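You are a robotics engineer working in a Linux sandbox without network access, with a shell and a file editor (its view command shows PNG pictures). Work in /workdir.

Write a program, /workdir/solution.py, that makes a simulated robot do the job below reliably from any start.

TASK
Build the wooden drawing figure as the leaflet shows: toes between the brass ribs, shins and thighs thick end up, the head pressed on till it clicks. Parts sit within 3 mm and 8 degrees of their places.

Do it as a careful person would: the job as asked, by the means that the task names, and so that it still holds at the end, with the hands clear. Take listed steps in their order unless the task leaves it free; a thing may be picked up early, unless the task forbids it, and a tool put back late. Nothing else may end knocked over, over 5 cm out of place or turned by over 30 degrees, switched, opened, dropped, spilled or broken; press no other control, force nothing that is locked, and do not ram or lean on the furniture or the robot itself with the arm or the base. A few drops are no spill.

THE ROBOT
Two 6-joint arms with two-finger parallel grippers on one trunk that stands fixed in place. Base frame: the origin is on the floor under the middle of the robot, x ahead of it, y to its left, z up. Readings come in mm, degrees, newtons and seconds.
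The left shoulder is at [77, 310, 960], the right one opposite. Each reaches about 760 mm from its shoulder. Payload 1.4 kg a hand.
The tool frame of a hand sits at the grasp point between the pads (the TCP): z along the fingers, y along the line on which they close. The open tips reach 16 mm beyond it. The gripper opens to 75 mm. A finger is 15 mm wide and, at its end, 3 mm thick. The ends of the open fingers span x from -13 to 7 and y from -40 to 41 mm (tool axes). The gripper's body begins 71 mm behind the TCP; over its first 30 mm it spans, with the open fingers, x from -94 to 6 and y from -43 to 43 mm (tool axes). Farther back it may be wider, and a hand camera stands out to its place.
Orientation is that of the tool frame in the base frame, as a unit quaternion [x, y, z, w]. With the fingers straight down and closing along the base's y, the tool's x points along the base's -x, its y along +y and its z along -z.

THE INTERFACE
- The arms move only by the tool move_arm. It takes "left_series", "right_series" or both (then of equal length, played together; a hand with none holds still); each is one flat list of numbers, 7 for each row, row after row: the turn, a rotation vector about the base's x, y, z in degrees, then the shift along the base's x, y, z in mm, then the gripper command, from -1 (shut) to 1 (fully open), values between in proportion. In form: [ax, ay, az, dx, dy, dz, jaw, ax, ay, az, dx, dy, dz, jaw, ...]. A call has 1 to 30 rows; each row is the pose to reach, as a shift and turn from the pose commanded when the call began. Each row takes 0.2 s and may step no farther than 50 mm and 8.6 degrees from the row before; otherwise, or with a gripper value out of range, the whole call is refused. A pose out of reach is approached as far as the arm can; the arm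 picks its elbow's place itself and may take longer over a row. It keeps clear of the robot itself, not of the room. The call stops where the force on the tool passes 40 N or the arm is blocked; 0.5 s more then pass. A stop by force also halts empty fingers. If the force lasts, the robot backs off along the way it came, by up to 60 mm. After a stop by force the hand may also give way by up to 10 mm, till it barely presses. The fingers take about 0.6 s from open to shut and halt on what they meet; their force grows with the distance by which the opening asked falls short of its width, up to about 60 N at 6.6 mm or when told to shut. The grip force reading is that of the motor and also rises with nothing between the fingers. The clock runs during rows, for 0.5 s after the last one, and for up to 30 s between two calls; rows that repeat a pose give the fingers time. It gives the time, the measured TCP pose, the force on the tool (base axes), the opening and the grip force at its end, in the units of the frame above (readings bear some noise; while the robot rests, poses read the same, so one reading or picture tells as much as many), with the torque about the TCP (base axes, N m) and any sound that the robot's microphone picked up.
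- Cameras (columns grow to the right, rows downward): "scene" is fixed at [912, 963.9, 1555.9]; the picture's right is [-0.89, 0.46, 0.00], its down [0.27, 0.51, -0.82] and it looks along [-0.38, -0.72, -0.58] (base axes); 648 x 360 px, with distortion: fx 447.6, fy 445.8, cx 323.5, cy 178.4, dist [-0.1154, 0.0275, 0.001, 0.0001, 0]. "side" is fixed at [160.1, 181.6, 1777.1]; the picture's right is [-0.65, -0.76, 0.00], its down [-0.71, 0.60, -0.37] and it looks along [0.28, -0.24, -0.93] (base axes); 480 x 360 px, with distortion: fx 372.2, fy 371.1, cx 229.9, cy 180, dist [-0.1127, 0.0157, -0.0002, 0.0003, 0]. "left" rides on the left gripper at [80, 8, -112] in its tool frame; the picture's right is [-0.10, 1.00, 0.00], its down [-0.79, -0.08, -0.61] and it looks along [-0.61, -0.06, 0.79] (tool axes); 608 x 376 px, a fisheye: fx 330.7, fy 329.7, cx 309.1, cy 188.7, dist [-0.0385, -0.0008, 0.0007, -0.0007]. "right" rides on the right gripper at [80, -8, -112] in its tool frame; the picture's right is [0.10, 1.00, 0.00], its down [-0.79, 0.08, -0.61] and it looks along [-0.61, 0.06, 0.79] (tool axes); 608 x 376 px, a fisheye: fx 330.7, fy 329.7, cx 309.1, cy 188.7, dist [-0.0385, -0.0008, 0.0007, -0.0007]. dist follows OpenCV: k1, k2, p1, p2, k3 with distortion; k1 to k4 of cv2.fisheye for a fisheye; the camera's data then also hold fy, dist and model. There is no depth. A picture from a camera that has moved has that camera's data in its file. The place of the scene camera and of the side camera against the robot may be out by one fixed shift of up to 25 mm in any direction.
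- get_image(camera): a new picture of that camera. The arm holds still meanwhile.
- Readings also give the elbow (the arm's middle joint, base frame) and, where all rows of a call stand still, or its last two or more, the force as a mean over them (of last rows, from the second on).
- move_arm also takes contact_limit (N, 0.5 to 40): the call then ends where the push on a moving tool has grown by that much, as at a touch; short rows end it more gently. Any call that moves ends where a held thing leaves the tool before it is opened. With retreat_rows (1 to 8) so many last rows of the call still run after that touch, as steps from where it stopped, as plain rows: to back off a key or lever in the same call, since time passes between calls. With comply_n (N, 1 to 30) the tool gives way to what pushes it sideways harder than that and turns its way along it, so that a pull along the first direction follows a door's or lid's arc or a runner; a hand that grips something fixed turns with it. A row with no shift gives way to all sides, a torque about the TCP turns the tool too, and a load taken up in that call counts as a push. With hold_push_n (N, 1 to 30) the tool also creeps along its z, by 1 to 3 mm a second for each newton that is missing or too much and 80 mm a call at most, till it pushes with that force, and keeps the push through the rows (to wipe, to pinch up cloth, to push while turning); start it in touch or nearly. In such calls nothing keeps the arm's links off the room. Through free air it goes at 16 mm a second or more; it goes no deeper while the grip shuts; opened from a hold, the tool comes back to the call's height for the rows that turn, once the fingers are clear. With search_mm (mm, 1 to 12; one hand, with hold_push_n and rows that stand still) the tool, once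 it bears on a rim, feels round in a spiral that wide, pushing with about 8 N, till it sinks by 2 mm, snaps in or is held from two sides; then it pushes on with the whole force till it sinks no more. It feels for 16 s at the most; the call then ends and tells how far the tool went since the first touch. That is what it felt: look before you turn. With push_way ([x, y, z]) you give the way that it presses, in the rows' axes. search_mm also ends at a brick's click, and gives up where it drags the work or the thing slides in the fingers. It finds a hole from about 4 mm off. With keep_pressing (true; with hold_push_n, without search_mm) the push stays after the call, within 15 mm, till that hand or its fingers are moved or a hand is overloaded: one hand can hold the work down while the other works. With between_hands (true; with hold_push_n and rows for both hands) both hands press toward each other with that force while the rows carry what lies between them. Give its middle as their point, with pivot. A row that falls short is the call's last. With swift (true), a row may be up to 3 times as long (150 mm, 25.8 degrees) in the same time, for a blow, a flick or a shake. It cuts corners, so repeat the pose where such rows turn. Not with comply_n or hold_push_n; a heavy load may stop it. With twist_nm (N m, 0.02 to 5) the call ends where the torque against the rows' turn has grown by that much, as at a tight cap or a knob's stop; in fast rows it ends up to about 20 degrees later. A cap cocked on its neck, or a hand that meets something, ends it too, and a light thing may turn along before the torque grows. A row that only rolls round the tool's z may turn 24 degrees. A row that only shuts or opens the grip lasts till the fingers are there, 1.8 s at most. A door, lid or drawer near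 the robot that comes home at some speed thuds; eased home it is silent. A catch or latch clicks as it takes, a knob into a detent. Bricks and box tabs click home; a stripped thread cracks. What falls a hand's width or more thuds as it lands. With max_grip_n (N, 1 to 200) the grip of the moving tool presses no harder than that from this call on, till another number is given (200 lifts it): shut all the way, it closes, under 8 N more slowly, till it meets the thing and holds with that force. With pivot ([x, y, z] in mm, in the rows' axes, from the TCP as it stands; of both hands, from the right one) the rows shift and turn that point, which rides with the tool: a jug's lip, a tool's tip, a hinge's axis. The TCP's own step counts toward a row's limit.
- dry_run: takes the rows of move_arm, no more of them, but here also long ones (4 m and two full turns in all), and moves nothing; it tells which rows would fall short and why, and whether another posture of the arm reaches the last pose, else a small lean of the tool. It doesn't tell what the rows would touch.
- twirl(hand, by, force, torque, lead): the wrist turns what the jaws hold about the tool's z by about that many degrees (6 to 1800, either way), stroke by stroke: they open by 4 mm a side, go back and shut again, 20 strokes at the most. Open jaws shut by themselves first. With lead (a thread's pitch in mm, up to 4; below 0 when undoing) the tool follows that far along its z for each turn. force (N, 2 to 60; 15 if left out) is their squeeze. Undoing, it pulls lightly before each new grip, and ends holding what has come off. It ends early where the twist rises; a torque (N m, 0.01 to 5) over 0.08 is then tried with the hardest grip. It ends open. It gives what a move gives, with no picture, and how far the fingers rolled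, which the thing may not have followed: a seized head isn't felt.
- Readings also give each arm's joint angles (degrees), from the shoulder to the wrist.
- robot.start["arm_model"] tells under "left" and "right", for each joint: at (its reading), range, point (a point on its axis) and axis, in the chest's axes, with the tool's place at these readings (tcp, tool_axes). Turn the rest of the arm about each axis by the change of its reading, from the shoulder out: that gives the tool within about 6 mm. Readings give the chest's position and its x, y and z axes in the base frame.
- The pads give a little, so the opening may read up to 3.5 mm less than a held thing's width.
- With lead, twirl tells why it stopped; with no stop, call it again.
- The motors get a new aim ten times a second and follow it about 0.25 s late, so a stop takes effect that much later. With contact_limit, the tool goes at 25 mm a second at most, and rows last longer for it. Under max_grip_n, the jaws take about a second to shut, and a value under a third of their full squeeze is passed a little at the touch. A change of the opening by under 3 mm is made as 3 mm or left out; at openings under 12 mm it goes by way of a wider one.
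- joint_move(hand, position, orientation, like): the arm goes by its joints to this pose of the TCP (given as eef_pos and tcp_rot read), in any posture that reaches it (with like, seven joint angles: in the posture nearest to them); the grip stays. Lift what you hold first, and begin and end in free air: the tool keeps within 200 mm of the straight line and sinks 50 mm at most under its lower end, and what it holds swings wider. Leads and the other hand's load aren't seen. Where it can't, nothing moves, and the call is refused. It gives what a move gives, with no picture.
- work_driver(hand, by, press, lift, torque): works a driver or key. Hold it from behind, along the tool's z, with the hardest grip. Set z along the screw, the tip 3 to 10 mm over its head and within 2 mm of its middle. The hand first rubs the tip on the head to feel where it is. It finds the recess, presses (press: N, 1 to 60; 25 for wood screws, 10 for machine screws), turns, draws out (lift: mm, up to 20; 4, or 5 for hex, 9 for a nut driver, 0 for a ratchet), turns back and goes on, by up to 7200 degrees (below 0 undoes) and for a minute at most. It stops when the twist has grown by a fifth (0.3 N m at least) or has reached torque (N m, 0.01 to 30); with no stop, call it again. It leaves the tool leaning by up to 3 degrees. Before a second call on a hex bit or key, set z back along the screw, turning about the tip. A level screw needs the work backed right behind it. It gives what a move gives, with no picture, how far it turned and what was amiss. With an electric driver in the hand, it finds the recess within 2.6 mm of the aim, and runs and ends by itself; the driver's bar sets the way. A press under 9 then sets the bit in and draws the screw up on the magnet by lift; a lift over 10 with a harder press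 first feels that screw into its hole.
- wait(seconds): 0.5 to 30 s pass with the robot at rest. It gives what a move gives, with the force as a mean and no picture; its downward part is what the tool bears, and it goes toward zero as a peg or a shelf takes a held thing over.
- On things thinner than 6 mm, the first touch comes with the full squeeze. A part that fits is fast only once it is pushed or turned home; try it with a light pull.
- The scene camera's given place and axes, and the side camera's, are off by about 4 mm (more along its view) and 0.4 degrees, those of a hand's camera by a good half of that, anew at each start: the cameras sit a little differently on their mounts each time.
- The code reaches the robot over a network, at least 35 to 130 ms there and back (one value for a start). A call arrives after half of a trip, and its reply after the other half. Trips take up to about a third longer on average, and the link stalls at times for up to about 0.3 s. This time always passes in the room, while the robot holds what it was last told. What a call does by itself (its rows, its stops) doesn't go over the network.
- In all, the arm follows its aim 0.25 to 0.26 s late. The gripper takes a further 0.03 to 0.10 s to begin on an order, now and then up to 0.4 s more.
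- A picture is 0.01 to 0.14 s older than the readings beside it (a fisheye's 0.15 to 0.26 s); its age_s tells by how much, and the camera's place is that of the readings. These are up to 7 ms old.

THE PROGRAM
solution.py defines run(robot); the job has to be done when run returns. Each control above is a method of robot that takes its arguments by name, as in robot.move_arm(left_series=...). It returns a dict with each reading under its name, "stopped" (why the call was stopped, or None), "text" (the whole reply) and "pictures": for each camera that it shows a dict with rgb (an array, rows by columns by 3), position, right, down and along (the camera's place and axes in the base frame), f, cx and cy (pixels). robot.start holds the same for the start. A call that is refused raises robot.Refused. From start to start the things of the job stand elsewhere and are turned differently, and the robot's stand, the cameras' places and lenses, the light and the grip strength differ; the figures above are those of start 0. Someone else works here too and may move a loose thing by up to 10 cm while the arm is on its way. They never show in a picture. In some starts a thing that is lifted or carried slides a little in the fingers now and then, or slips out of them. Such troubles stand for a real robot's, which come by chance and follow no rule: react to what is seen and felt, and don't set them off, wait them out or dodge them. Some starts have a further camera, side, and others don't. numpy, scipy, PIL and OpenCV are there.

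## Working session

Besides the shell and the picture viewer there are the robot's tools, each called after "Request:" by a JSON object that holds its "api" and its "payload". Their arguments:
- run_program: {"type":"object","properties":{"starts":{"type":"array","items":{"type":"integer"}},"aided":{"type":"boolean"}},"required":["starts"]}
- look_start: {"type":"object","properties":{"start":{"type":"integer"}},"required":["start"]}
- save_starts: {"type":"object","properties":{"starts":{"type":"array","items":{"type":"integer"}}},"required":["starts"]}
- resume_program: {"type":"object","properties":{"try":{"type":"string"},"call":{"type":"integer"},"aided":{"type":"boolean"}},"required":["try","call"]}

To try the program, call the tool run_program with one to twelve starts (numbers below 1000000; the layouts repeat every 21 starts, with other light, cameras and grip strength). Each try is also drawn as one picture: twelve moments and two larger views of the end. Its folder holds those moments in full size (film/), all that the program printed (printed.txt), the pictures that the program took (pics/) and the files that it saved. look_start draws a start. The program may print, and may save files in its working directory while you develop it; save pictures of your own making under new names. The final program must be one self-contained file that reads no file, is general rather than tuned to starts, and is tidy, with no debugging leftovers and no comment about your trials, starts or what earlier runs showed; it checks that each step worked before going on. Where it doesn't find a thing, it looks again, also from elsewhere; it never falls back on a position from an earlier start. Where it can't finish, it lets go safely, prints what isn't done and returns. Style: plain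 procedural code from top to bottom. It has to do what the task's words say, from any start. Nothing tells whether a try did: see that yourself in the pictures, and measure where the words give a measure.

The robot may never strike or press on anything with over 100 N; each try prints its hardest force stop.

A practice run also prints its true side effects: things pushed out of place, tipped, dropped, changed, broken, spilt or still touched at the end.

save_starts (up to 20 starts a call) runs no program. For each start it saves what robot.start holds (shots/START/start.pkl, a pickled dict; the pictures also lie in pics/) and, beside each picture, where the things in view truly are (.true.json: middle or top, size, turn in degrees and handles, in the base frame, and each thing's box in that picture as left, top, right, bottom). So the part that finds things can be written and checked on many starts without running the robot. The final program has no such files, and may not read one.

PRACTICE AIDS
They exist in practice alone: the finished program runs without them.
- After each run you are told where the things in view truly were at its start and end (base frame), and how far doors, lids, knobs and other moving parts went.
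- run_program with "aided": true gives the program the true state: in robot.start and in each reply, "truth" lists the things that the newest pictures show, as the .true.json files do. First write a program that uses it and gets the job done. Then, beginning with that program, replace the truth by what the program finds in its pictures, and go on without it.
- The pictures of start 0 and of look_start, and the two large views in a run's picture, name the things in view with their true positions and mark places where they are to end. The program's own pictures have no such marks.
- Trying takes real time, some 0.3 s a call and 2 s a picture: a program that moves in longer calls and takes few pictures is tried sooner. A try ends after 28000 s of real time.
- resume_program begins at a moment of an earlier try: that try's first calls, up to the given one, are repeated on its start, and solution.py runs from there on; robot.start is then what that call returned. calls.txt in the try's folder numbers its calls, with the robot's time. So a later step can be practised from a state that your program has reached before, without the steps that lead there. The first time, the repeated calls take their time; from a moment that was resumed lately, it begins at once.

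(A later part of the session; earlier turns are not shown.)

```bash
cd /workdir; wc -l src/*.py dev/*.py; cat src/a_geom.py src/b_arm.py
```

```text
   245 src/a_geom.py
   161 src/b_arm.py
   168 src/c_survey.py
    90 src/d_parts.py
   152 src/e_fit.py
   162 src/f_find.py
   246 src/g_plan.py
   154 src/h_look.py
   217 src/i_work.py
    18 dev/acc.py
    81 dev/ba.py
    59 dev/ba2.py
    53 dev/ba3.py
    30 dev/base.py
    20 dev/bench.py
    10 dev/cal.py
    21 dev/cam.py
    11 dev/cam2.py
    21 dev/det1.py
    66 dev/dims.py
    12 dev/dims2.py
    11 dev/dims3.py
    11 dev/expl.py
    16 dev/extract.py
    19 dev/fing.py
    38 dev/fing2.py
    39 dev/fing3.py
    33 dev/fing4.py
    61 dev/geo.py
    22 dev/geo2.py
    26 dev/geo2b.py
    23 dev/geo3.py
    16 dev/hold1.py
    27 dev/kin.py
     8 dev/mont.py
    45 dev/pick_survey.py
    30 dev/plan1.py
    28 dev/plan2.py
    78 dev/rep.py
    16 dev/servo.py
    19 dev/servo2.py
    18 dev/t1.py
    12 dev/t2.py
    24 dev/t3.py
    12 dev/t4.py
    21 dev/t_cap.py
    32 dev/t_dither.py
    25 dev/t_servo.py
    21 dev/t_servo2.py
    97 dev/tap.py
     5 dev/vs.py
    44 dev/x1.py
    18 dev/x2.py
  2892 total
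from functools import cache
from types import SimpleNamespace

import cv2
import numpy as np
from scipy import ndimage, sparse
from scipy.spatial import ConvexHull
from scipy.spatial.transform import Rotation


# ---------------------------------------------------------------- poses (4 x 4, mm and degrees)

UP = np.array([0.0, 0.0, 1.0])


def unit(v):
    return v / (np.linalg.norm(v, axis=-1, keepdims=True) + 1e-12)


def pose(place=(0, 0, 0), turn=(0, 0, 0)):
    """A pose from a place and a rotation vector; either may be a stack."""
    place, turn = np.broadcast_arrays(np.array(place, float), np.array(turn, float))
    T = np.zeros(place.shape[:-1] + (4, 4))
    T[..., :3, :3] = Rotation.from_rotvec(turn.reshape(-1, 3), degrees=True).as_matrix().reshape(T[..., :3, :3].shape)
    T[..., :3, 3] = place
    T[..., 3, 3] = 1
    return T


def spin(axis, angle):
    return pose(turn=np.multiply.outer(np.array(angle, float), np.eye(3)["xyz".index(axis)]))


def raised(T, height):
    return pose(np.multiply.outer(np.array(height, float), UP)) @ T


def turned_about(point, turn, shift=(0, 0, 0)):
    return pose(np.add(point, shift), turn) @ pose(np.negative(point))


def turn_of(T):
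    return Rotation.from_matrix(T[..., :3, :3]).as_rotvec(degrees=True)


def heading_of(T):
    return np.degrees(np.arctan2(T[..., 1, 0], T[..., 0, 0]))


def angle(a, b):
    return np.degrees(np.arccos(np.clip((unit(a) * unit(b)).sum(-1), -1, 1)))


def inv(T):
    return np.linalg.inv(T)


def carry(T, points):
    return np.asarray(points, float) @ np.swapaxes(T[..., :3, :3], -1, -2) + (T[..., :3, 3] if np.ndim(points) == 1 else T[..., None, :3, 3])


def norm(v):
    return np.linalg.norm(v, axis=-1)


# ---------------------------------------------------------------- shapes: unions of convex pieces

def lathe(*rings, at=(0, 0, 0), sides=16):
    """Corners of a turned piece; a ring is (z, radius) or (z, radius along x, radius along y)."""
    t = np.arange(sides) * 2 * np.pi / sides
    return np.vstack([np.c_[r[1] * np.cos(t), r[-1] * np.sin(t), np.full(sides, r[0])] for r in rings]) + at


def bead(radius, height, at=(0, 0, 0)):
    return lathe(*[(z + height / 2, np.sqrt(radius ** 2 - z * z)) for z in np.linspace(-height / 2, height / 2, 7)], at=at)


def box(xs, ys, zs):
    return np.array([(x, y, z) for x in xs for y in ys for z in zs], float)


def pin(x, half, foot, top):
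    return np.vstack([box((x - half, x + half), (-half, half), (foot, top - 4)), box((x - 0.8, x + 0.8), (-0.8, 0.8), [top])])


def shape(pieces, holes=(), step=2.0, crisp=True):
    """The faces' planes, and samples along the edges with the normals of their two faces. A hole is (x, z, radius);
    crisp: whether edges show between two faces that are both in sight."""
    edges, planes, volumes = [], [], []
    for corners in pieces:
        hull = ConvexHull(corners)
        volumes.append(hull.volume)
        planes.append(hull.equations[np.unique(hull.equations.round(3) + 0.0, axis=0, return_index=True)[1]])
        for face, side in np.argwhere(hull.neighbors > np.arange(len(hull.neighbors))[:, None]):
            n1, n2 = hull.equations[[face, hull.neighbors[face, side]], :3]
            a, b = corners[np.delete(hull.simplices[face], side)]
            count = int(np.ceil(norm(b - a) / step)) if n1 @ n2 < 0.9999 else 0
            edges += [np.r_[a + (b - a) * (k + 0.5) / count, (b - a) / count, n1, n2] for k in range(count)]
    corners = np.vstack(pieces)
    middle = np.average([(piece.min(0) + piece.max(0)) / 2 for piece in pieces], 0, volumes)
    form = SimpleNamespace(planes=np.vstack(planes), first=np.cumsum([0] + [len(p) for p in planes[:-1]]), corners=corners,
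                           bounds=(corners.min(0), corners.max(0)), pieces=pieces, holes=holes, middle=middle, radius=norm(corners - middle).max())
    edges = np.array(edges)
    form.cloud = edges[np.unique(np.round(edges[:, :3] / (1.3 * step)), axis=0, return_index=True)[1], :3]
    for n1, n2 in ((slice(6, 9), slice(9, 12)), (slice(9, 12), slice(6, 9))):
        beside = edges[:, :3] + 0.1 * edges[:, n1] - 0.4 * unit(edges[:, n2] - edges[:, n1] * (edges[:, n1] * edges[:, n2]).sum(1)[:, None])
        edges = edges[distance_to(form, beside) > 0]
    sharp = list(crisp & ((edges[:, 6:9] * edges[:, 9:12]).sum(1) < 0.8))
    for x, z, radius in holes:
        ring, side = lathe((z, radius), at=(x, 0, 0), sides=12), 1 if z else -1
        edges = np.vstack([edges] + [np.r_[(a + b) / 2, b - a, side * UP, side * UP] for a, b in zip(ring, np.roll(ring, 1, 0))])
        sharp += [True] * len(ring)
    form.points, form.along, form.n1, form.n2, form.sharp = *np.split(edges, 4, axis=1), np.array(sharp)
    return form


def distance_to(form, points):
    """Signed distance of points (in the shape's frame) from the shape; a little short off its edges."""
    height = points @ form.planes[:, :3].T + form.planes[:, 3]
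    return np.maximum.reduceat(height, form.first, axis=-1).min(-1)


def hidden_by(form, points, eye, margin):
    """Which points (in the shape's frame) the shape, grown by margin, hides from the eye."""
    normals, offsets = form.planes[:, :3], form.planes[:, 3] - margin
    a = points @ normals.T + offsets
    b = eye @ normals.T + offsets - a
    t = -a / np.where(np.abs(b) < 1e-9, 1e-9, b)
    enter = np.maximum.reduceat(np.where(b < 0, t, 0), form.first, axis=1)
    leave = np.minimum.reduceat(np.where(b < 0, 1, t), form.first, axis=1)
    return (np.maximum(enter, 0) < np.minimum(leave, 1)).any(1)


# ---------------------------------------------------------------- cameras and edge fitting

def through_lens(view, points):
    x, y, z = np.moveaxis(points, -1, 0)
    r = np.sqrt(x * x + y * y) + 1e-9
    t = np.minimum(np.arctan2(r, z), 1.5)
    (k1, k2, k3, k4), (fx, fy), (cx, cy), square = list(view.dist), view.f.tolist(), view.centre.tolist(), t * t
    s = t * (1 + square * (k1 + square * (k2 + square * (k3 + square * k4)))) / r
    return np.stack([x * s * fx + cx, y * s * fy + cy], -1)


def project(view, points):
    return through_lens(view, (points - view.T[:3, 3]) @ view.T[:3, :3])


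def bearings(view, pixels):
    m = (pixels - view.centre) / view.f
    r = norm(m) + 1e-9
    t, k = r, view.dist
    for _ in range(8):
        t = r / (1 + t ** 2 * (k[0] + t ** 2 * (k[1] + t ** 2 * (k[2] + t ** 2 * k[3]))))
    return np.concatenate([m * (np.sin(t) / r)[..., None], np.cos(t)[..., None]], -1)


def sample(image, pixels):
    count = pixels.size // 2
    padded = np.zeros((count // 512 + 1, 512, 2), np.float32)
    padded.reshape(-1, 2)[:count] = pixels.reshape(-1, 2)
    values = cv2.remap(image, padded, None, cv2.INTER_LINEAR)
    return values.reshape(padded.size // 2, -1)[:count].reshape(pixels.shape[:-1] + image.shape[2:])


def tones(rgb):
    """Log brightness and two log colour ratios, so that exposure and colour cast only add a constant."""
    logs = np.log(cv2.GaussianBlur(rgb.astype(np.float32), (0, 0), 0.7) + 25)
    return cv2.transform(logs, np.array([[0.33, 0.34, 0.33], [1.3, -1.3, 0], [0.65, 0.65, -1.3]]))


def edges_seen(form, eye):
    ray = eye - form.points
    f1, f2 = (ray * form.n1).sum(1), (ray * form.n2).sum(1)
    chosen = np.flatnonzero((f1 * f2 < 0) | form.sharp & (np.minimum(f1, f2) > 0.15 * norm(eye - form.middle)))
    return chosen[~hidden_by(form, form.points[chosen], eye, -0.25)] if len(form.first) > 1 else chosen


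def in_sight(points, eyes, blockers):
    """Which points are seen from their eyes. A blocker is a shape, its pose and a margin."""
    eyes, shown = np.broadcast_to(eyes, points.shape), np.ones(len(points), bool)
    middles, way = np.array([carry(T, form.middle) for form, T, _ in blockers]).reshape(-1, 1, 3), eyes - points
    misses = norm(points + way * np.clip(((middles - points) * way).sum(-1) / (way * way).sum(1), 0, 1)[..., None] - middles)
    for (form, T, margin), miss in zip(blockers, misses):
        near = shown & (miss < form.radius + margin)
        if near.any():
            shown[near] = ~hidden_by(form, carry(inv(T), points[near]), carry(inv(T), eyes[near]), margin)
    return shown


def outline(form, T, view, blockers=()):
    """The edge samples that a view shows: points, pixels, normals in the picture and lengths in pixels."""
    chosen = edges_seen(form, carry(inv(T), view.T[:3, 3]))
    points = carry(T, form.points[chosen])
    pixels = project(view, points)
    along = project(view, points + form.along[chosen] @ T[:3, :3].T) - pixels
    shown = (norm(along) > 0.3) & (pixels > 4).all(1) & (pixels < np.array(view.tones.shape[1::-1]) - 5).all(1)
    shown[shown] = in_sight(points[shown], view.T[:3, 3], blockers)
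    return points[shown], pixels[shown], unit(along[shown, ::-1] * (1, -1)), norm(along)[shown]


def edge_profiles(view, pixels, normals, reach):
    """Edge strength along each normal, at half-pixel steps."""
    steps = np.arange(-2 * reach - 1, 2 * reach + 2) / 2
    line = pixels[:, None] + steps[:, None] * normals[:, None]
    sideways = normals[:, None, ::-1] * (1, -1)
    colours = sum(sample(view.tones, line + k * sideways) for k in (-1, 0, 1)) / 3
    return steps[1:-1], norm(colours[:, 2:] - colours[:, :-2])


def nearest_edges(view, pixels, normals, spread):
    """Offset along the normal, and weight, of the likeliest edge near each sample."""
    steps, strength = edge_profiles(view, pixels, normals, int(2 * spread + 1.5))
    before, here, after = strength[:, :-2], strength[:, 1:-1], strength[:, 2:]
    offsets = steps[1:-1] + 0.25 * np.clip((after - before) / np.maximum(2 * here - before - after, 1e-6), -1, 1)
    weights = ((here >= before) & (here > after)) * here ** 2 / (here ** 2 + 0.06 ** 2) * np.exp(-0.5 * (offsets / spread) ** 2)
    best = (np.arange(len(pixels)), weights.argmax(1))
    return offsets[best], weights[best]


def edge_field(shades):
    """Edges as complex numbers of twice their normal's angle, near 1 in size where they are clear."""
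    slope = cv2.Sobel(shades, -1, 1, 0, scale=0.125) + 1j * cv2.Sobel(shades, -1, 0, 1, scale=0.125)
    power = cv2.dilate((np.abs(slope) ** 2).sum(2), np.ones((5, 5)))
    field = (slope ** 2).sum(2) / (power + 0.025 ** 2)
    return np.dstack([field.real, field.imag]).astype(np.float32)


def edge_match(field, pixels, normals):
    nx, ny = np.moveaxis(normals, -1, 0)
    values = sample(field, pixels)
    return values[..., 0] * (nx * nx - ny * ny) + values[..., 1] * 2 * nx * ny


def pixel_rates(view, points, normals):
    """Pixels along each normal for a millimetre of shift along x, y and z."""
    return ((project(view, points + 0.01 * np.eye(3)[:, None]) - project(view, points)) * normals).sum(-1).T / 0.01


def blurred(image, sigma):
    return cv2.GaussianBlur(image, (0, 0), sigma)


def lattice(*axes):
    return np.stack(np.meshgrid(*axes, indexing="ij"), -1).reshape(-1, len(axes))


# ---------------------------------------------------------------- the arms: kinematics and servo

CHAIN = [((0, 0, 0), "z"), ((20, 0, 0), "y"), ((0, 0, 264), "y"), ((-60, 0, 245), "y"), ((0, 0, 73.9), "x"), ((0, 0, 0), "z")]
TOOL = np.array([44, 0, 166.0])
LIMITS = np.array([(-148, -88, 2, -88, -88, -118), (148, 118, 175, 88, 88, 118)])
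FRICTION = np.array([0.17, 0.38, 0.58, 0.78, 0.45, 0.35])  # degrees by which a joint trails its aim
DRAG, SAG = np.array([0, 0.055, 0, 0, 0, 0]), np.array([0, -0.02, 0, 0, 0, 0])  # what each N m of load adds to that: either way, and one way
PLAY = np.array([0.12, 0, 0, 0, 0.08, 0.04])  # degrees of backlash that the motors don't read
NEAR_ENOUGH = np.array([0.07, 0.05, 0.08, 0.1, 0.2, 0.5])  # degrees of error for which a joint isn't moved
FLEX = np.array([0, 0.04, 0.03, 0.39, 0.75, 0])  # degrees for each N m of load that the motors don't read
GIVE = np.degrees(1 / np.array([80, 80, 80, 10, 10, 10]))  # degrees for each N m by which the motors give way


def links(arm, q):
    """The frame after each joint, then the tool's."""
    frames = [arm.base]
    for k, (offset, axis) in enumerate(CHAIN):
        frames.append(frames[-1] @ pose(offset) @ spin(axis, q[..., k]))
    return frames[1:] + [frames[-1] @ pose(TOOL)]


def tool(arm, q):
    return links(arm, q)[-1]


def joints_for(arm, T):
    """Joint angles for tool poses; NaN beyond the arm's length."""
    T = inv(arm.base) @ T
    x, y, z = np.moveaxis(carry(T, -TOOL), -1, 0)
    heading = np.degrees(np.arctan2(y, x))
    R = spin("z", -heading) @ T
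    pitch = np.arctan2(-R[..., 0, 2], -R[..., 2, 2]) + np.pi
    out, up = np.hypot(x, y) - CHAIN[1][0][0] - CHAIN[4][0][2] * np.sin(pitch), z - CHAIN[4][0][2] * np.cos(pitch)
    upper, fore, crank = CHAIN[2][0][2], norm(CHAIN[3][0]), np.arctan2(-CHAIN[3][0][0], CHAIN[3][0][2])
    cosine = (out ** 2 + up ** 2 - upper ** 2 - fore ** 2) / (2 * upper * fore)
    elbow = np.arccos(np.where(np.abs(cosine) < 1, cosine, np.nan))
    shoulder = np.arctan2(out, up) - np.arctan2(fore * np.sin(elbow), upper + fore * np.cos(elbow))
    rest = [shoulder, elbow + crank, pitch - shoulder - elbow - crank, -np.arcsin(np.clip(R[..., 1, 2], -1, 1)), np.arctan2(R[..., 1, 0], R[..., 1, 1])]
    return np.stack([heading, *np.degrees(rest)], -1)


def levers(frames, point):
    """For each joint: how a degree of it moves the point (mm) and turns the tool (degrees)."""
    axes = np.stack([F[..., :3, "xyz".index(axis)] for F, (_, axis) in zip(frames, CHAIN)], -2)
    origins = np.stack([F[..., :3, 3] for F in frames[:6]], -2)
    return np.concatenate([np.cross(axes, point[..., None, :] - origins) * np.pi / 180, axes], -1)


def loads(arm, q):
    """The torque of the arm's own weight on each joint, in N m."""
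    frames = links(arm, q)
    masses = [(1, (0, 0, 132), 1.2), (2, (-30, 0, 122), 1.0), (3, (0, 0, 40), 0.85), (5, (0, 0, 66), 0.9)]
    return sum(-0.562 * kg * levers(frames, carry(frames[k], at))[..., 2] * (np.arange(6) <= k) for k, at, kg in masses)


def bend(arm, q):
    """True joint angles less those read, at the angles read."""
    return arm.offsets + arm.flex * loads(arm, q)


def as_read(arm, q):
    return q - bend(arm, q - bend(arm, q))


def joints_now(arm):
    return arm.read + bend(arm, arm.read) - PLAY * arm.way


def hand_pose(arm):
    return tool(arm, joints_now(arm))


def freedom(arm, q):
    """Degrees left to the nearest joint limit or to a nearly straight elbow; negative out of reach."""
    aim = q - arm.offsets
    room = np.minimum(aim - LIMITS[0], LIMITS[1] - aim).min(-1)
    return np.nan_to_num(np.minimum(room, (aim[..., 2] - 22) / 2), nan=-99)


def take_readings(arm, reply):
    T = pose(reply[arm.name + "_eef_pos"], Rotation.from_quat(reply[arm.name + "_tcp_rot"]).as_rotvec(degrees=True))
    arm.read, arm.width, arm.reply = joints_for(arm.nominal, T), reply[arm.name + "_width"], reply


def camera_mount(side):
    T = np.eye(4)
    T[:3, :3] = Rotation.from_matrix([[-0.0974 * side, -0.7871, -0.6091], [0.9952, -0.077 * side, -0.0596 * side], [0, -0.612, 0.7908]]).as_matrix()
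    T[:3, 3] = 79.6, 7.6 * side, -112
    return T


def new_arm(robot, name):
    side = 1 if name == "left" else -1
    chest = pose(robot.start["chest position"], Rotation.from_matrix(np.transpose(robot.start["chest axes"])).as_rotvec(degrees=True))
    arm = SimpleNamespace(robot=robot, name=name, side=side, base=chest @ pose((*robot.start["arm_model"][name]["point"][0][:2], 0)),
                          offsets=np.zeros(6), flex=FLEX, way=np.zeros(6), surplus=np.zeros(6), friction=np.array([FRICTION, FRICTION]),
                          opening=75.0, held=None, way_out=0, astray=False, mount=camera_mount(side))
    arm.nominal = SimpleNamespace(base=arm.base)
    take_readings(arm, robot.start)
    arm.aim = arm.read
    return arm


def in_steps(arm, path, pace, turn=6):
    """The joint path, divided so that no step moves the tool farther than pace or turns it by more than turn."""
    steps = [path[0]]
    for a, b in zip(path, path[1:]):
        poses = tool(arm, np.linspace(a, b, 9))
        size = np.maximum(norm(np.diff(poses[:, :3, 3], axis=0)) / pace, norm(turn_of(poses[1:] @ inv(poses[:-1]))) / turn).max()
        steps += list(np.linspace(a, b, int(8 * size) + 2)[1:])
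    return np.array(steps)


def send(arm, aims, **options):
    """Plays joint aims as rows. Tells whether all were played."""
    aims = in_steps(arm.nominal, [arm.aim, *aims], 46, 8)[1:]
    for first in range(0, len(aims), 30):
        start, poses = tool(arm.nominal, arm.aim), tool(arm.nominal, aims[first:first + 30])
        rows = np.c_[turn_of(poses @ inv(start)), poses[:, :3, 3] - start[:3, 3], np.full(len(poses), arm.opening / 37.5 - 1)]
        take_readings(arm, arm.robot.move_arm(**{arm.name + "_series": rows.ravel().tolist()}, **options))
        if arm.reply["stopped"] or "short by" in arm.reply["text"]:
            arm.aim, arm.astray = arm.read, True
            return False
        arm.aim = aims[first:first + 30][-1]
    return True


def regain_aim(arm):
    """After a stop the commanded pose is only roughly known: commands a known one."""
    arm.aim, T = arm.read, tool(arm.nominal, arm.read)
    take_readings(arm, arm.robot.joint_move(hand=arm.name, position=T[:3, 3].tolist(), orientation=Rotation.from_matrix(T[:3, :3]).as_quat().tolist(),
                                            like=arm.reply[arm.name + "_joint angles"]))
    arm.astray = False


def trail(arm, way, load):
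    return way * (np.where(way > 0, *arm.friction) + DRAG * np.abs(load)) + SAG * load


def follow(arm, path, pace=32, **options):
    """Moves through true joint angles, leading each joint by its friction; slow moves learn what that is. Tells whether the arm got there."""
    path, aims, before = in_steps(arm, [joints_now(arm), *path], pace), [], arm.read
    resting = np.ptp(path, axis=0) < NEAR_ENOUGH
    for change, wanted, load in zip(np.diff(path, axis=0) * ~resting, as_read(arm, path[1:]), loads(arm, path[1:])):
        way = np.where(np.abs(change) > 0.015, np.sign(change), arm.way)
        arm.way, arm.surplus = way, arm.surplus * (way == arm.way) * np.exp(-np.abs(change) / 6)
        lead = trail(arm, way, load) + arm.surplus
        aims += [wanted + PLAY * way + lead] if aims else [before + 0.7 * lead, wanted + PLAY * way + lead]
    done = send(arm, np.where(resting, arm.aim, aims + aims[-1:] * 2), **options)
    surplus = np.clip(arm.aim - arm.read - trail(arm, way, load), -0.5, 0.5) * (done and pace <= 10)
    lesson = 0.15 * surplus * (way * (arm.read - before) > 0.15)
    arm.friction, arm.surplus = arm.friction + way * lesson * [way > 0, way < 0], surplus - lesson
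    return done


def bear_down(arm, rest, point, forces):
    """Pushes straight down at a point with these forces in turn, from the joint aims with which the hand rests there."""
    torques = -np.outer(forces, np.degrees(levers(links(arm, joints_now(arm)), point)[:, 2]) / 1000)
    return send(arm, rest + torques * (GIVE + FLEX))
```

```bash
cd /workdir; cat src/g_plan.py
```

```text
# ---------------------------------------------------------------- keeping clear of things

FOREARM = shape([box((-95, -25), (-38, 38), (-35, 275)), box((-40, 38), (-42, 42), (-40, 40))], step=10)
WRIST = shape([box((-75, 35), (-38, 38), (-32, 106))], step=10)
TRUNK = SimpleNamespace(form=shape([box((-60, 152), (-400, 400), (600, 915))], step=25), T=np.eye(4))
MAT_EDGE = shape([box((-127, 127), (-112, 112), (-20, 9))], step=6)


def body(arm, q, opening):
    """The arm's solids at these joint angles, the fingers first."""
    frames = links(arm, q)
    return hand_solids(frames[6], opening) + [(CAMERA, frames[6] @ arm.mount), (WRIST, frames[3]), (FOREARM, frames[2])]


def other_arm(world, arm):
    return world.arms[arm is world.arms[0]]


def arm_things(arm):
    return as_things(body(arm, joints_now(arm), arm.width) + ([(arm.held.form, hand_pose(arm) @ arm.held.in_hand)] if arm.held else []))


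def standing(world, but=None):
    return [item for item in world.leaflets + world.fixed + [world.stand] + world.built + world.loose if item is not but]


def gaps(solids, obstacles, far=20.0):
    """For each posture in a stack: the least distance between the solids and the obstacles, up to far."""
    least = np.full(len(solids[0][1]), far)
    middles, radii = np.array([middle(other) for other in obstacles]), np.array([other.form.radius for other in obstacles])
    for form, T in solids:
        near = distance_to(form, carry(inv(T), middles)) - radii < least[:, None]
        for k in np.flatnonzero(near.any(0)):
            rows = np.flatnonzero(near[:, k])
            relative = inv(obstacles[k].T) @ T[rows]
            for a, b, M in ((form, obstacles[k].form, relative), (obstacles[k].form, form, inv(relative))):
                points = carry(M, a.cloud)
                close = np.nonzero(np.maximum(b.bounds[0] - points, points - b.bounds[1]).max(-1) < least[rows, None])
                np.minimum.at(least, rows[close[0]], distance_to(b, points[close]))
    return least


def bottoms(solids):
    return np.min([(T[..., 2, :3] @ form.corners.T).min(-1) + T[..., 2, 3] for form, T in solids], 0)


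def ground_gaps(world, solids):
    return np.minimum(bottoms(solids) - world.table, gaps(solids, as_things([(MAT_EDGE, mat.T) for mat in world.mats])))


def room(world, arm, q, opening, obstacles):
    """The arm's clearance in each posture. Its fingertips may go nearer to the table than the rest."""
    solids = body(arm, q, opening)
    return np.min([gaps(solids, obstacles + [TRUNK]), ground_gaps(world, solids[:2]) + 2.5, ground_gaps(world, solids[2:]) - 1.5], 0)


def travel_room(world, arm, q):
    other = arm_things(other_arm(world, arm))
    least = np.minimum(room(world, arm, q, arm.width, standing(world)), gaps(body(arm, q, arm.width), other, 45.0) - 25)
    if arm.held:
        load = [(arm.held.form, tool(arm, q) @ arm.held.in_hand)]
        least = np.min([least, gaps(load, standing(world) + other + [TRUNK]), ground_gaps(world, load)], 0)
    return least


def route(world, arm, goal):
    """The shortest way through a few joint postures that keeps clear of everything, or None."""
    ends = np.array([joints_now(arm), goal])
    hands, end_room = tool(arm, ends), travel_room(world, arm, ends)
    backed = [raised(hands, up) @ pose((0, 0, -back)) for up, back in ((30, 0), (70, 0), (130, 0), (0, 40), (30, 70), (80, 60), (0, 110))]
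    spread = np.vstack([joints_for(arm, np.vstack(backed)), for_side(arm, SURVEY), [for_side(arm, HOME)],
                        np.repeat(ends, 25, 0) + world.dice.normal((0, -15, 0, 0, 0, 0), (15, 12, 15, 20, 15, 25), (50, 6))])
    nodes = np.vstack([ends, spread[freedom(arm, spread) > 2]])
    costs, checked = norm((nodes[:, None] - nodes) * (8, 7, 6, 4, 3, 2)) + 30, set()
    for attempt in range(150):
        lengths, before = sparse.csgraph.dijkstra(costs, indices=1, return_predecessors=True)
        if not np.isfinite(lengths[0]):
            break
        way = [0]
        while way[-1] != 1:
            way.append(before[way[-1]])
        leg = next((leg for leg in zip(way, way[1:]) if leg not in checked), None)
        if leg is None:
            return nodes[way[1:]]
        steps = in_steps(arm, nodes[list(leg)], 10)
        from_ends = norm(tool(arm, steps)[:, None, :3, 3] - hands[:, :3, 3])
        checked.add(leg)
        if (travel_room(world, arm, steps) < np.minimum((end_room - 2 + 0.1 * from_ends).min(1), 15)).any():
            costs[leg], costs[leg[::-1]] = np.inf, np.inf
            if attempt == 0:
                costs[2 + np.flatnonzero(travel_room(world, arm, nodes[2:]) < 8)] = np.inf
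    return None


# ---------------------------------------------------------------- choosing grips

def grips_at(place, headings, width, cost=0.0, lean=0):
    """Hand poses in a part's frame that close on a place: from all round the line of closing, deep in the jaws or at their tips."""
    return [SimpleNamespace(T=pose(place, (0, lean, 0)) @ spin("z", heading) @ spin("y", 180 - pitch) @ pose(np.negative(at)), at=at, width=width, cost=cost + shallow)
            for heading in headings for pitch in np.arange(-180, 180, 6) for at, shallow in (((-1.5, 0, 5), 0), ((0, 0, 10), 0.3), ((1.2, 0, 12.5), 1))]


GRIPS = {"foot": grips_at((0, -4, 7.5), (90, 270), 18) + grips_at((0, -18, 6), (90, 270), 17, 5) + grips_at((0, -13.6, 5), (0, 180), 45, 8),
         "shin": grips_at((0, 0, 30.6), [0], 17.4), "ball": grips_at((0, 0, 6.4), [0], 18), "thigh": grips_at((0, 0, 39), [0], 26.4),
         "pelvis": grips_at((0, 0, 12), [0], 29.4) + grips_at((0, 0, 55), (0, 90), 4.8, 0.5), "waist": grips_at((0, 0, 8), [0], 26),
         "chest": grips_at((0, 0, 31), [0], 32.4) + grips_at((0, 0, 54.5), (30, 60, 90, 120, 150), 12.2, 2),
         "arm": grips_at((15.5, 0, 0), (0, 180), 16.8) + grips_at((0, 0, 7.3), (-50, -25, 0, 25, 50, 130, 155, 180, 205, 230), 21.6, 1)
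         + grips_at((20, 0, -20), np.arange(0, 360, 30), 14.8, 3, lean=-11.8),
         "head": grips_at((0, 0, 20), [0], 26.8)}
ALL_ROUND = spin("z", np.arange(0, 360, 15))
SAME = {"foot": spin("z", [0]), "arm": spin("z", [0]), "pelvis": spin("z", [0, 180]), "chest": spin("z", [0, 180]),
        "shin": ALL_ROUND, "thigh": ALL_ROUND, "head": ALL_ROUND,
        **{kind: np.vstack([ALL_ROUND, turned_about(FORMS[kind].middle, OVER) @ ALL_ROUND]) for kind in ("ball", "waist")}}


def nearest_fit(item, T):
    """Of the poses that are as good as T for a part, the one that it has to turn least for."""
    turns = turn_of(T @ SAME[item.kind] @ inv(item.T))
    k = norm(turns).argmin()
    return turned_about(T[:3, 3], -turns[k] * UP * (item.kind in ROUND)) @ T @ SAME[item.kind][k]


def column(arm, T, top, bottom=0):
    """Joint angles for a straight way down from top to bottom mm above a hand pose, and these heights."""
    heights = np.linspace(top, bottom, int(abs(top - bottom) / 4) + 2)
    return joints_for(arm, raised(T, heights)), heights


@cache
def grip_costs(kind):
    """For each grip: its cost, infinite where the hand would hit the part, and how far a rod can pass through before it meets the hand."""
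    grips, rods = GRIPS[kind], np.arange(0, 161, 4)
    costs, lengths = np.zeros(len(grips)), np.zeros(len(grips))
    for k, grip in enumerate(grips):
        solids = hand_solids(grip.T, grip.width + np.array([SLACK, 0]))
        costs[k] = grip.cost if (gaps(solids, [thing(kind, np.eye(4))], 3.0) > (2.5, -0.8)).all() else np.inf
        lengths[k] = rods[np.r_[np.min([distance_to(form, carry(inv(T[0]), rods[:-1, None] * UP)) for form, T in solids], 0) < 4, True].argmax()]
    return costs, lengths


def free_spots(world, item):
    """Roomy places on the table, well inside what is known to be table, where a part could be set down."""
    known = np.vstack([carry(mat.T, mat.form.corners)[:, :2] for mat in world.mats] + [place[None, :2] for place in world.vacated])
    fence, grid = ConvexHull(known).equations, table_grid(15).reshape(-1, 2)
    grid = grid[(grid @ fence[:, :2].T + fence[:, 2]).max(1) < -5]
    levels = surface(world, grid[:, None] + lattice((-1, 0, 1), (-1, 0, 1)) * (12 + min(item.form.radius, 35)))
    grid = np.c_[grid, levels[:, 4]][np.ptp(levels, axis=1) == 0]
    space = np.min([distance_to(other.form, carry(inv(other.T), grid + 8 * UP)) for other in standing(world, item)], 0)
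    grid, scores, spots = grid[space > 40], (np.minimum(space, 110) - 0.1 * np.abs(grid[:, 1]) - 0.1 * grid[:, 0])[space > 40], []
    while len(spots) < 8 and len(grid):
        spots.append(grid[scores.argmax()])
        grid, scores = grid[norm(grid - spots[-1]) > 80], scores[norm(grid - spots[-1]) > 80]
    return spots


def rest_poses(world, item, on_its_side):
    """Poses in which a part could be set down: upright, and lying too if that is asked for or it can't stand."""
    spots, turns = pose(np.reshape(free_spots(world, item), (-1, 1, 3))), lying(item.kind)
    upright = turns[turns[:, 2, 2] > 0.99][:20 // min(len(SAME[item.kind]), 2)]
    flat = turns[np.abs(turns[:, 2, 2]) < 0.2][::2] if on_its_side or not len(upright) else turns[:0]
    return [*(spots @ upright).reshape(-1, 4, 4), *(spots[:3] @ flat).reshape(-1, 4, 4)]


def try_hold(world, arm, item, grip, hand, top, threading):
    """Checks the hand's way down to a hold. Gives its cost and how far above the hold the hand has to stop."""
    q, heights = column(arm, hand, top)
    usable = np.minimum.accumulate(freedom(arm, q)) > 2
    if not usable[0]:
        return np.inf, top
    obstacles = standing(world, item) + [thing(item.kind, hand @ inv(grip.T))]
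    space = np.minimum.accumulate(room(world, arm, q[usable], grip.width + SLACK, obstacles))
    heights = heights[:np.count_nonzero(space > 2.4 - 0.5 * min(world.setbacks, 3))]
    costs = np.where((heights == 0) | threading & (heights <= top - HOVER - 30), 6 / np.minimum(space[:len(heights)], 6) - 1 + 0.03 * heights, np.inf)
    return (costs.min(), heights[costs.argmin()]) if len(heights) else (np.inf, top)


def first_guess(world, arm, places, hands, tops):
    """For each place, grip and turn: the cost of the arm's posture there; infinite out of reach or where the table is in the way."""
    askew, costs = np.abs(hands[..., 2, 1]), np.full(hands.shape[:3], np.inf)
    sane = (hands[..., 2, 2] < 0.3) & (askew < np.where(np.arange(len(places)) < 2, 0.7, 0.25)[:, None, None])
    at, solids = np.nonzero(sane)[0], hand_solids(hands[sane], 30) + [(CAMERA, hands[sane] @ arm.mount)]
    sane[sane] = (bottoms(solids[:2]) > surface(world, places[:, :3, 3])[at] - 1.5) & (bottoms(solids[2:]) > world.table + 2.5)
    top = tops[np.nonzero(sane)[0]]
    free = np.min([freedom(arm, joints_for(arm, raised(hands[sane], height))) for height in (top, np.maximum(top - RISE, 0))], 0)
    costs[sane] = np.where(free > 2, 8 / np.maximum(free, 2) + 2 * askew[sane], np.inf)
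    return costs


def cheapest_chain(costs, grip_cost, detours, goals):
    """The holds (arm, place, grip, turn) of the cheapest carries from place 0 to one of the goals, and their cost."""
    holds = costs.min(-1) + grip_cost / 2
    onward, legs = np.where(goals, 0, np.inf), []
    for _ in range(detours + 1):
        ahead = holds + onward[:, None]
        total = (holds + ahead.min(1)[:, None]).transpose(1, 0, 2).reshape(len(onward), -1)
        legs.insert(0, (total.argmin(1), ahead.argmin(1)))
        onward = np.r_[np.inf, np.inf, total.min(1)[2:]]
    here, chain = 0, []
    for choice, target in legs:
        a, g = divmod(choice[here], len(grip_cost))
        chain += [(a, place, g, costs[a, place, g].argmin()) for place in (here, target[a, g])]
        here = target[a, g]
    return chain, total[0].min()


def plan_move(world, item, seat, detours, later=None):
    """The cheapest way to get a part to a seat, with so many stops on the table; with no seat, to any free spot. Gives its first carry, or None.
    later: the world in which the part is to go on from its first stop."""
    holder, later = next((arm for arm in world.arms if arm.held is item), None), later or world
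    (grip_cost, passes), grips = grip_costs(item.kind), GRIPS[item.kind]
    grips = [SimpleNamespace(**vars(item.grip) | {"T": inv(item.in_hand)}) if holder else grips[0]] + [grip for grip, cost in zip(grips, grip_cost) if cost < np.inf]
    passes, grip_cost = np.r_[np.inf, passes[grip_cost < np.inf]], np.r_[0 if holder else np.inf, grip_cost[grip_cost < np.inf]]
    grip_cost += world.setbacks * world.dice.random(len(grips))
    places = np.array([item.T, seat_pose(later, seat) if seat else item.T] + (rest_poses(later, item, detours > 1) if detours or not seat else []))
    tops, number = np.r_[item.rise, seat.lift + HOVER if seat else RISE, np.full(len(places) - 2, RISE)], np.arange(len(places))
    hands = places[:, None, None] @ SAME[item.kind] @ np.array([grip.T for grip in grips])[:, None]
    guess = np.zeros(hands.shape[:3])
    guess[1] = 0.02 * np.maximum(tops[1] - HOVER - passes, 0)[:, None]
    costs, stops = np.array([first_guess(world, arm, places, hands, tops) for arm in world.arms]) + guess, {}
    costs[:, 2:] += 2 * (places[2:, 2, 2] < 0.5)[:, None, None]
    if holder:
        costs[:, 0], hold = np.inf, (int(holder is world.arms[1]), 0, 0, 0)
        costs[hold], stops[hold] = 0, 0
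    for _ in range(600):
        chain, cost = cheapest_chain(costs, grip_cost, detours, number == 1 if seat else number > 1)
        if not np.isfinite(cost):
            break
        hold = next((hold for hold in chain if hold not in stops), None)
        if hold is None:
            return SimpleNamespace(arm=world.arms[chain[0][0]], item=item, seat=None if detours else seat, grip=grips[chain[0][2]], cost=cost,
                                   start=hands[chain[0][1:]], end=hands[chain[1][1:]], stop=stops[chain[1]])
        arm, place, grip, _ = hold
        extra, stops[hold] = try_hold(later if place else world, world.arms[arm], item, grips[grip], hands[hold[1:]], tops[place], place == 1)
        costs[hold] += max(0.7 * extra - guess[hold[1:]], 0)
    return None


def foreseen(world, step):
    """The world with the figure built up to a step."""
    later = SimpleNamespace(**vars(world) | {"built": list(world.built)})
    while (seat := open_seats(later)[0]) is not step[0]:
        later.built.append(thing(seat.kind, seat_pose(later, seat)))
        later.built[-1].seat = seat
    return later
```

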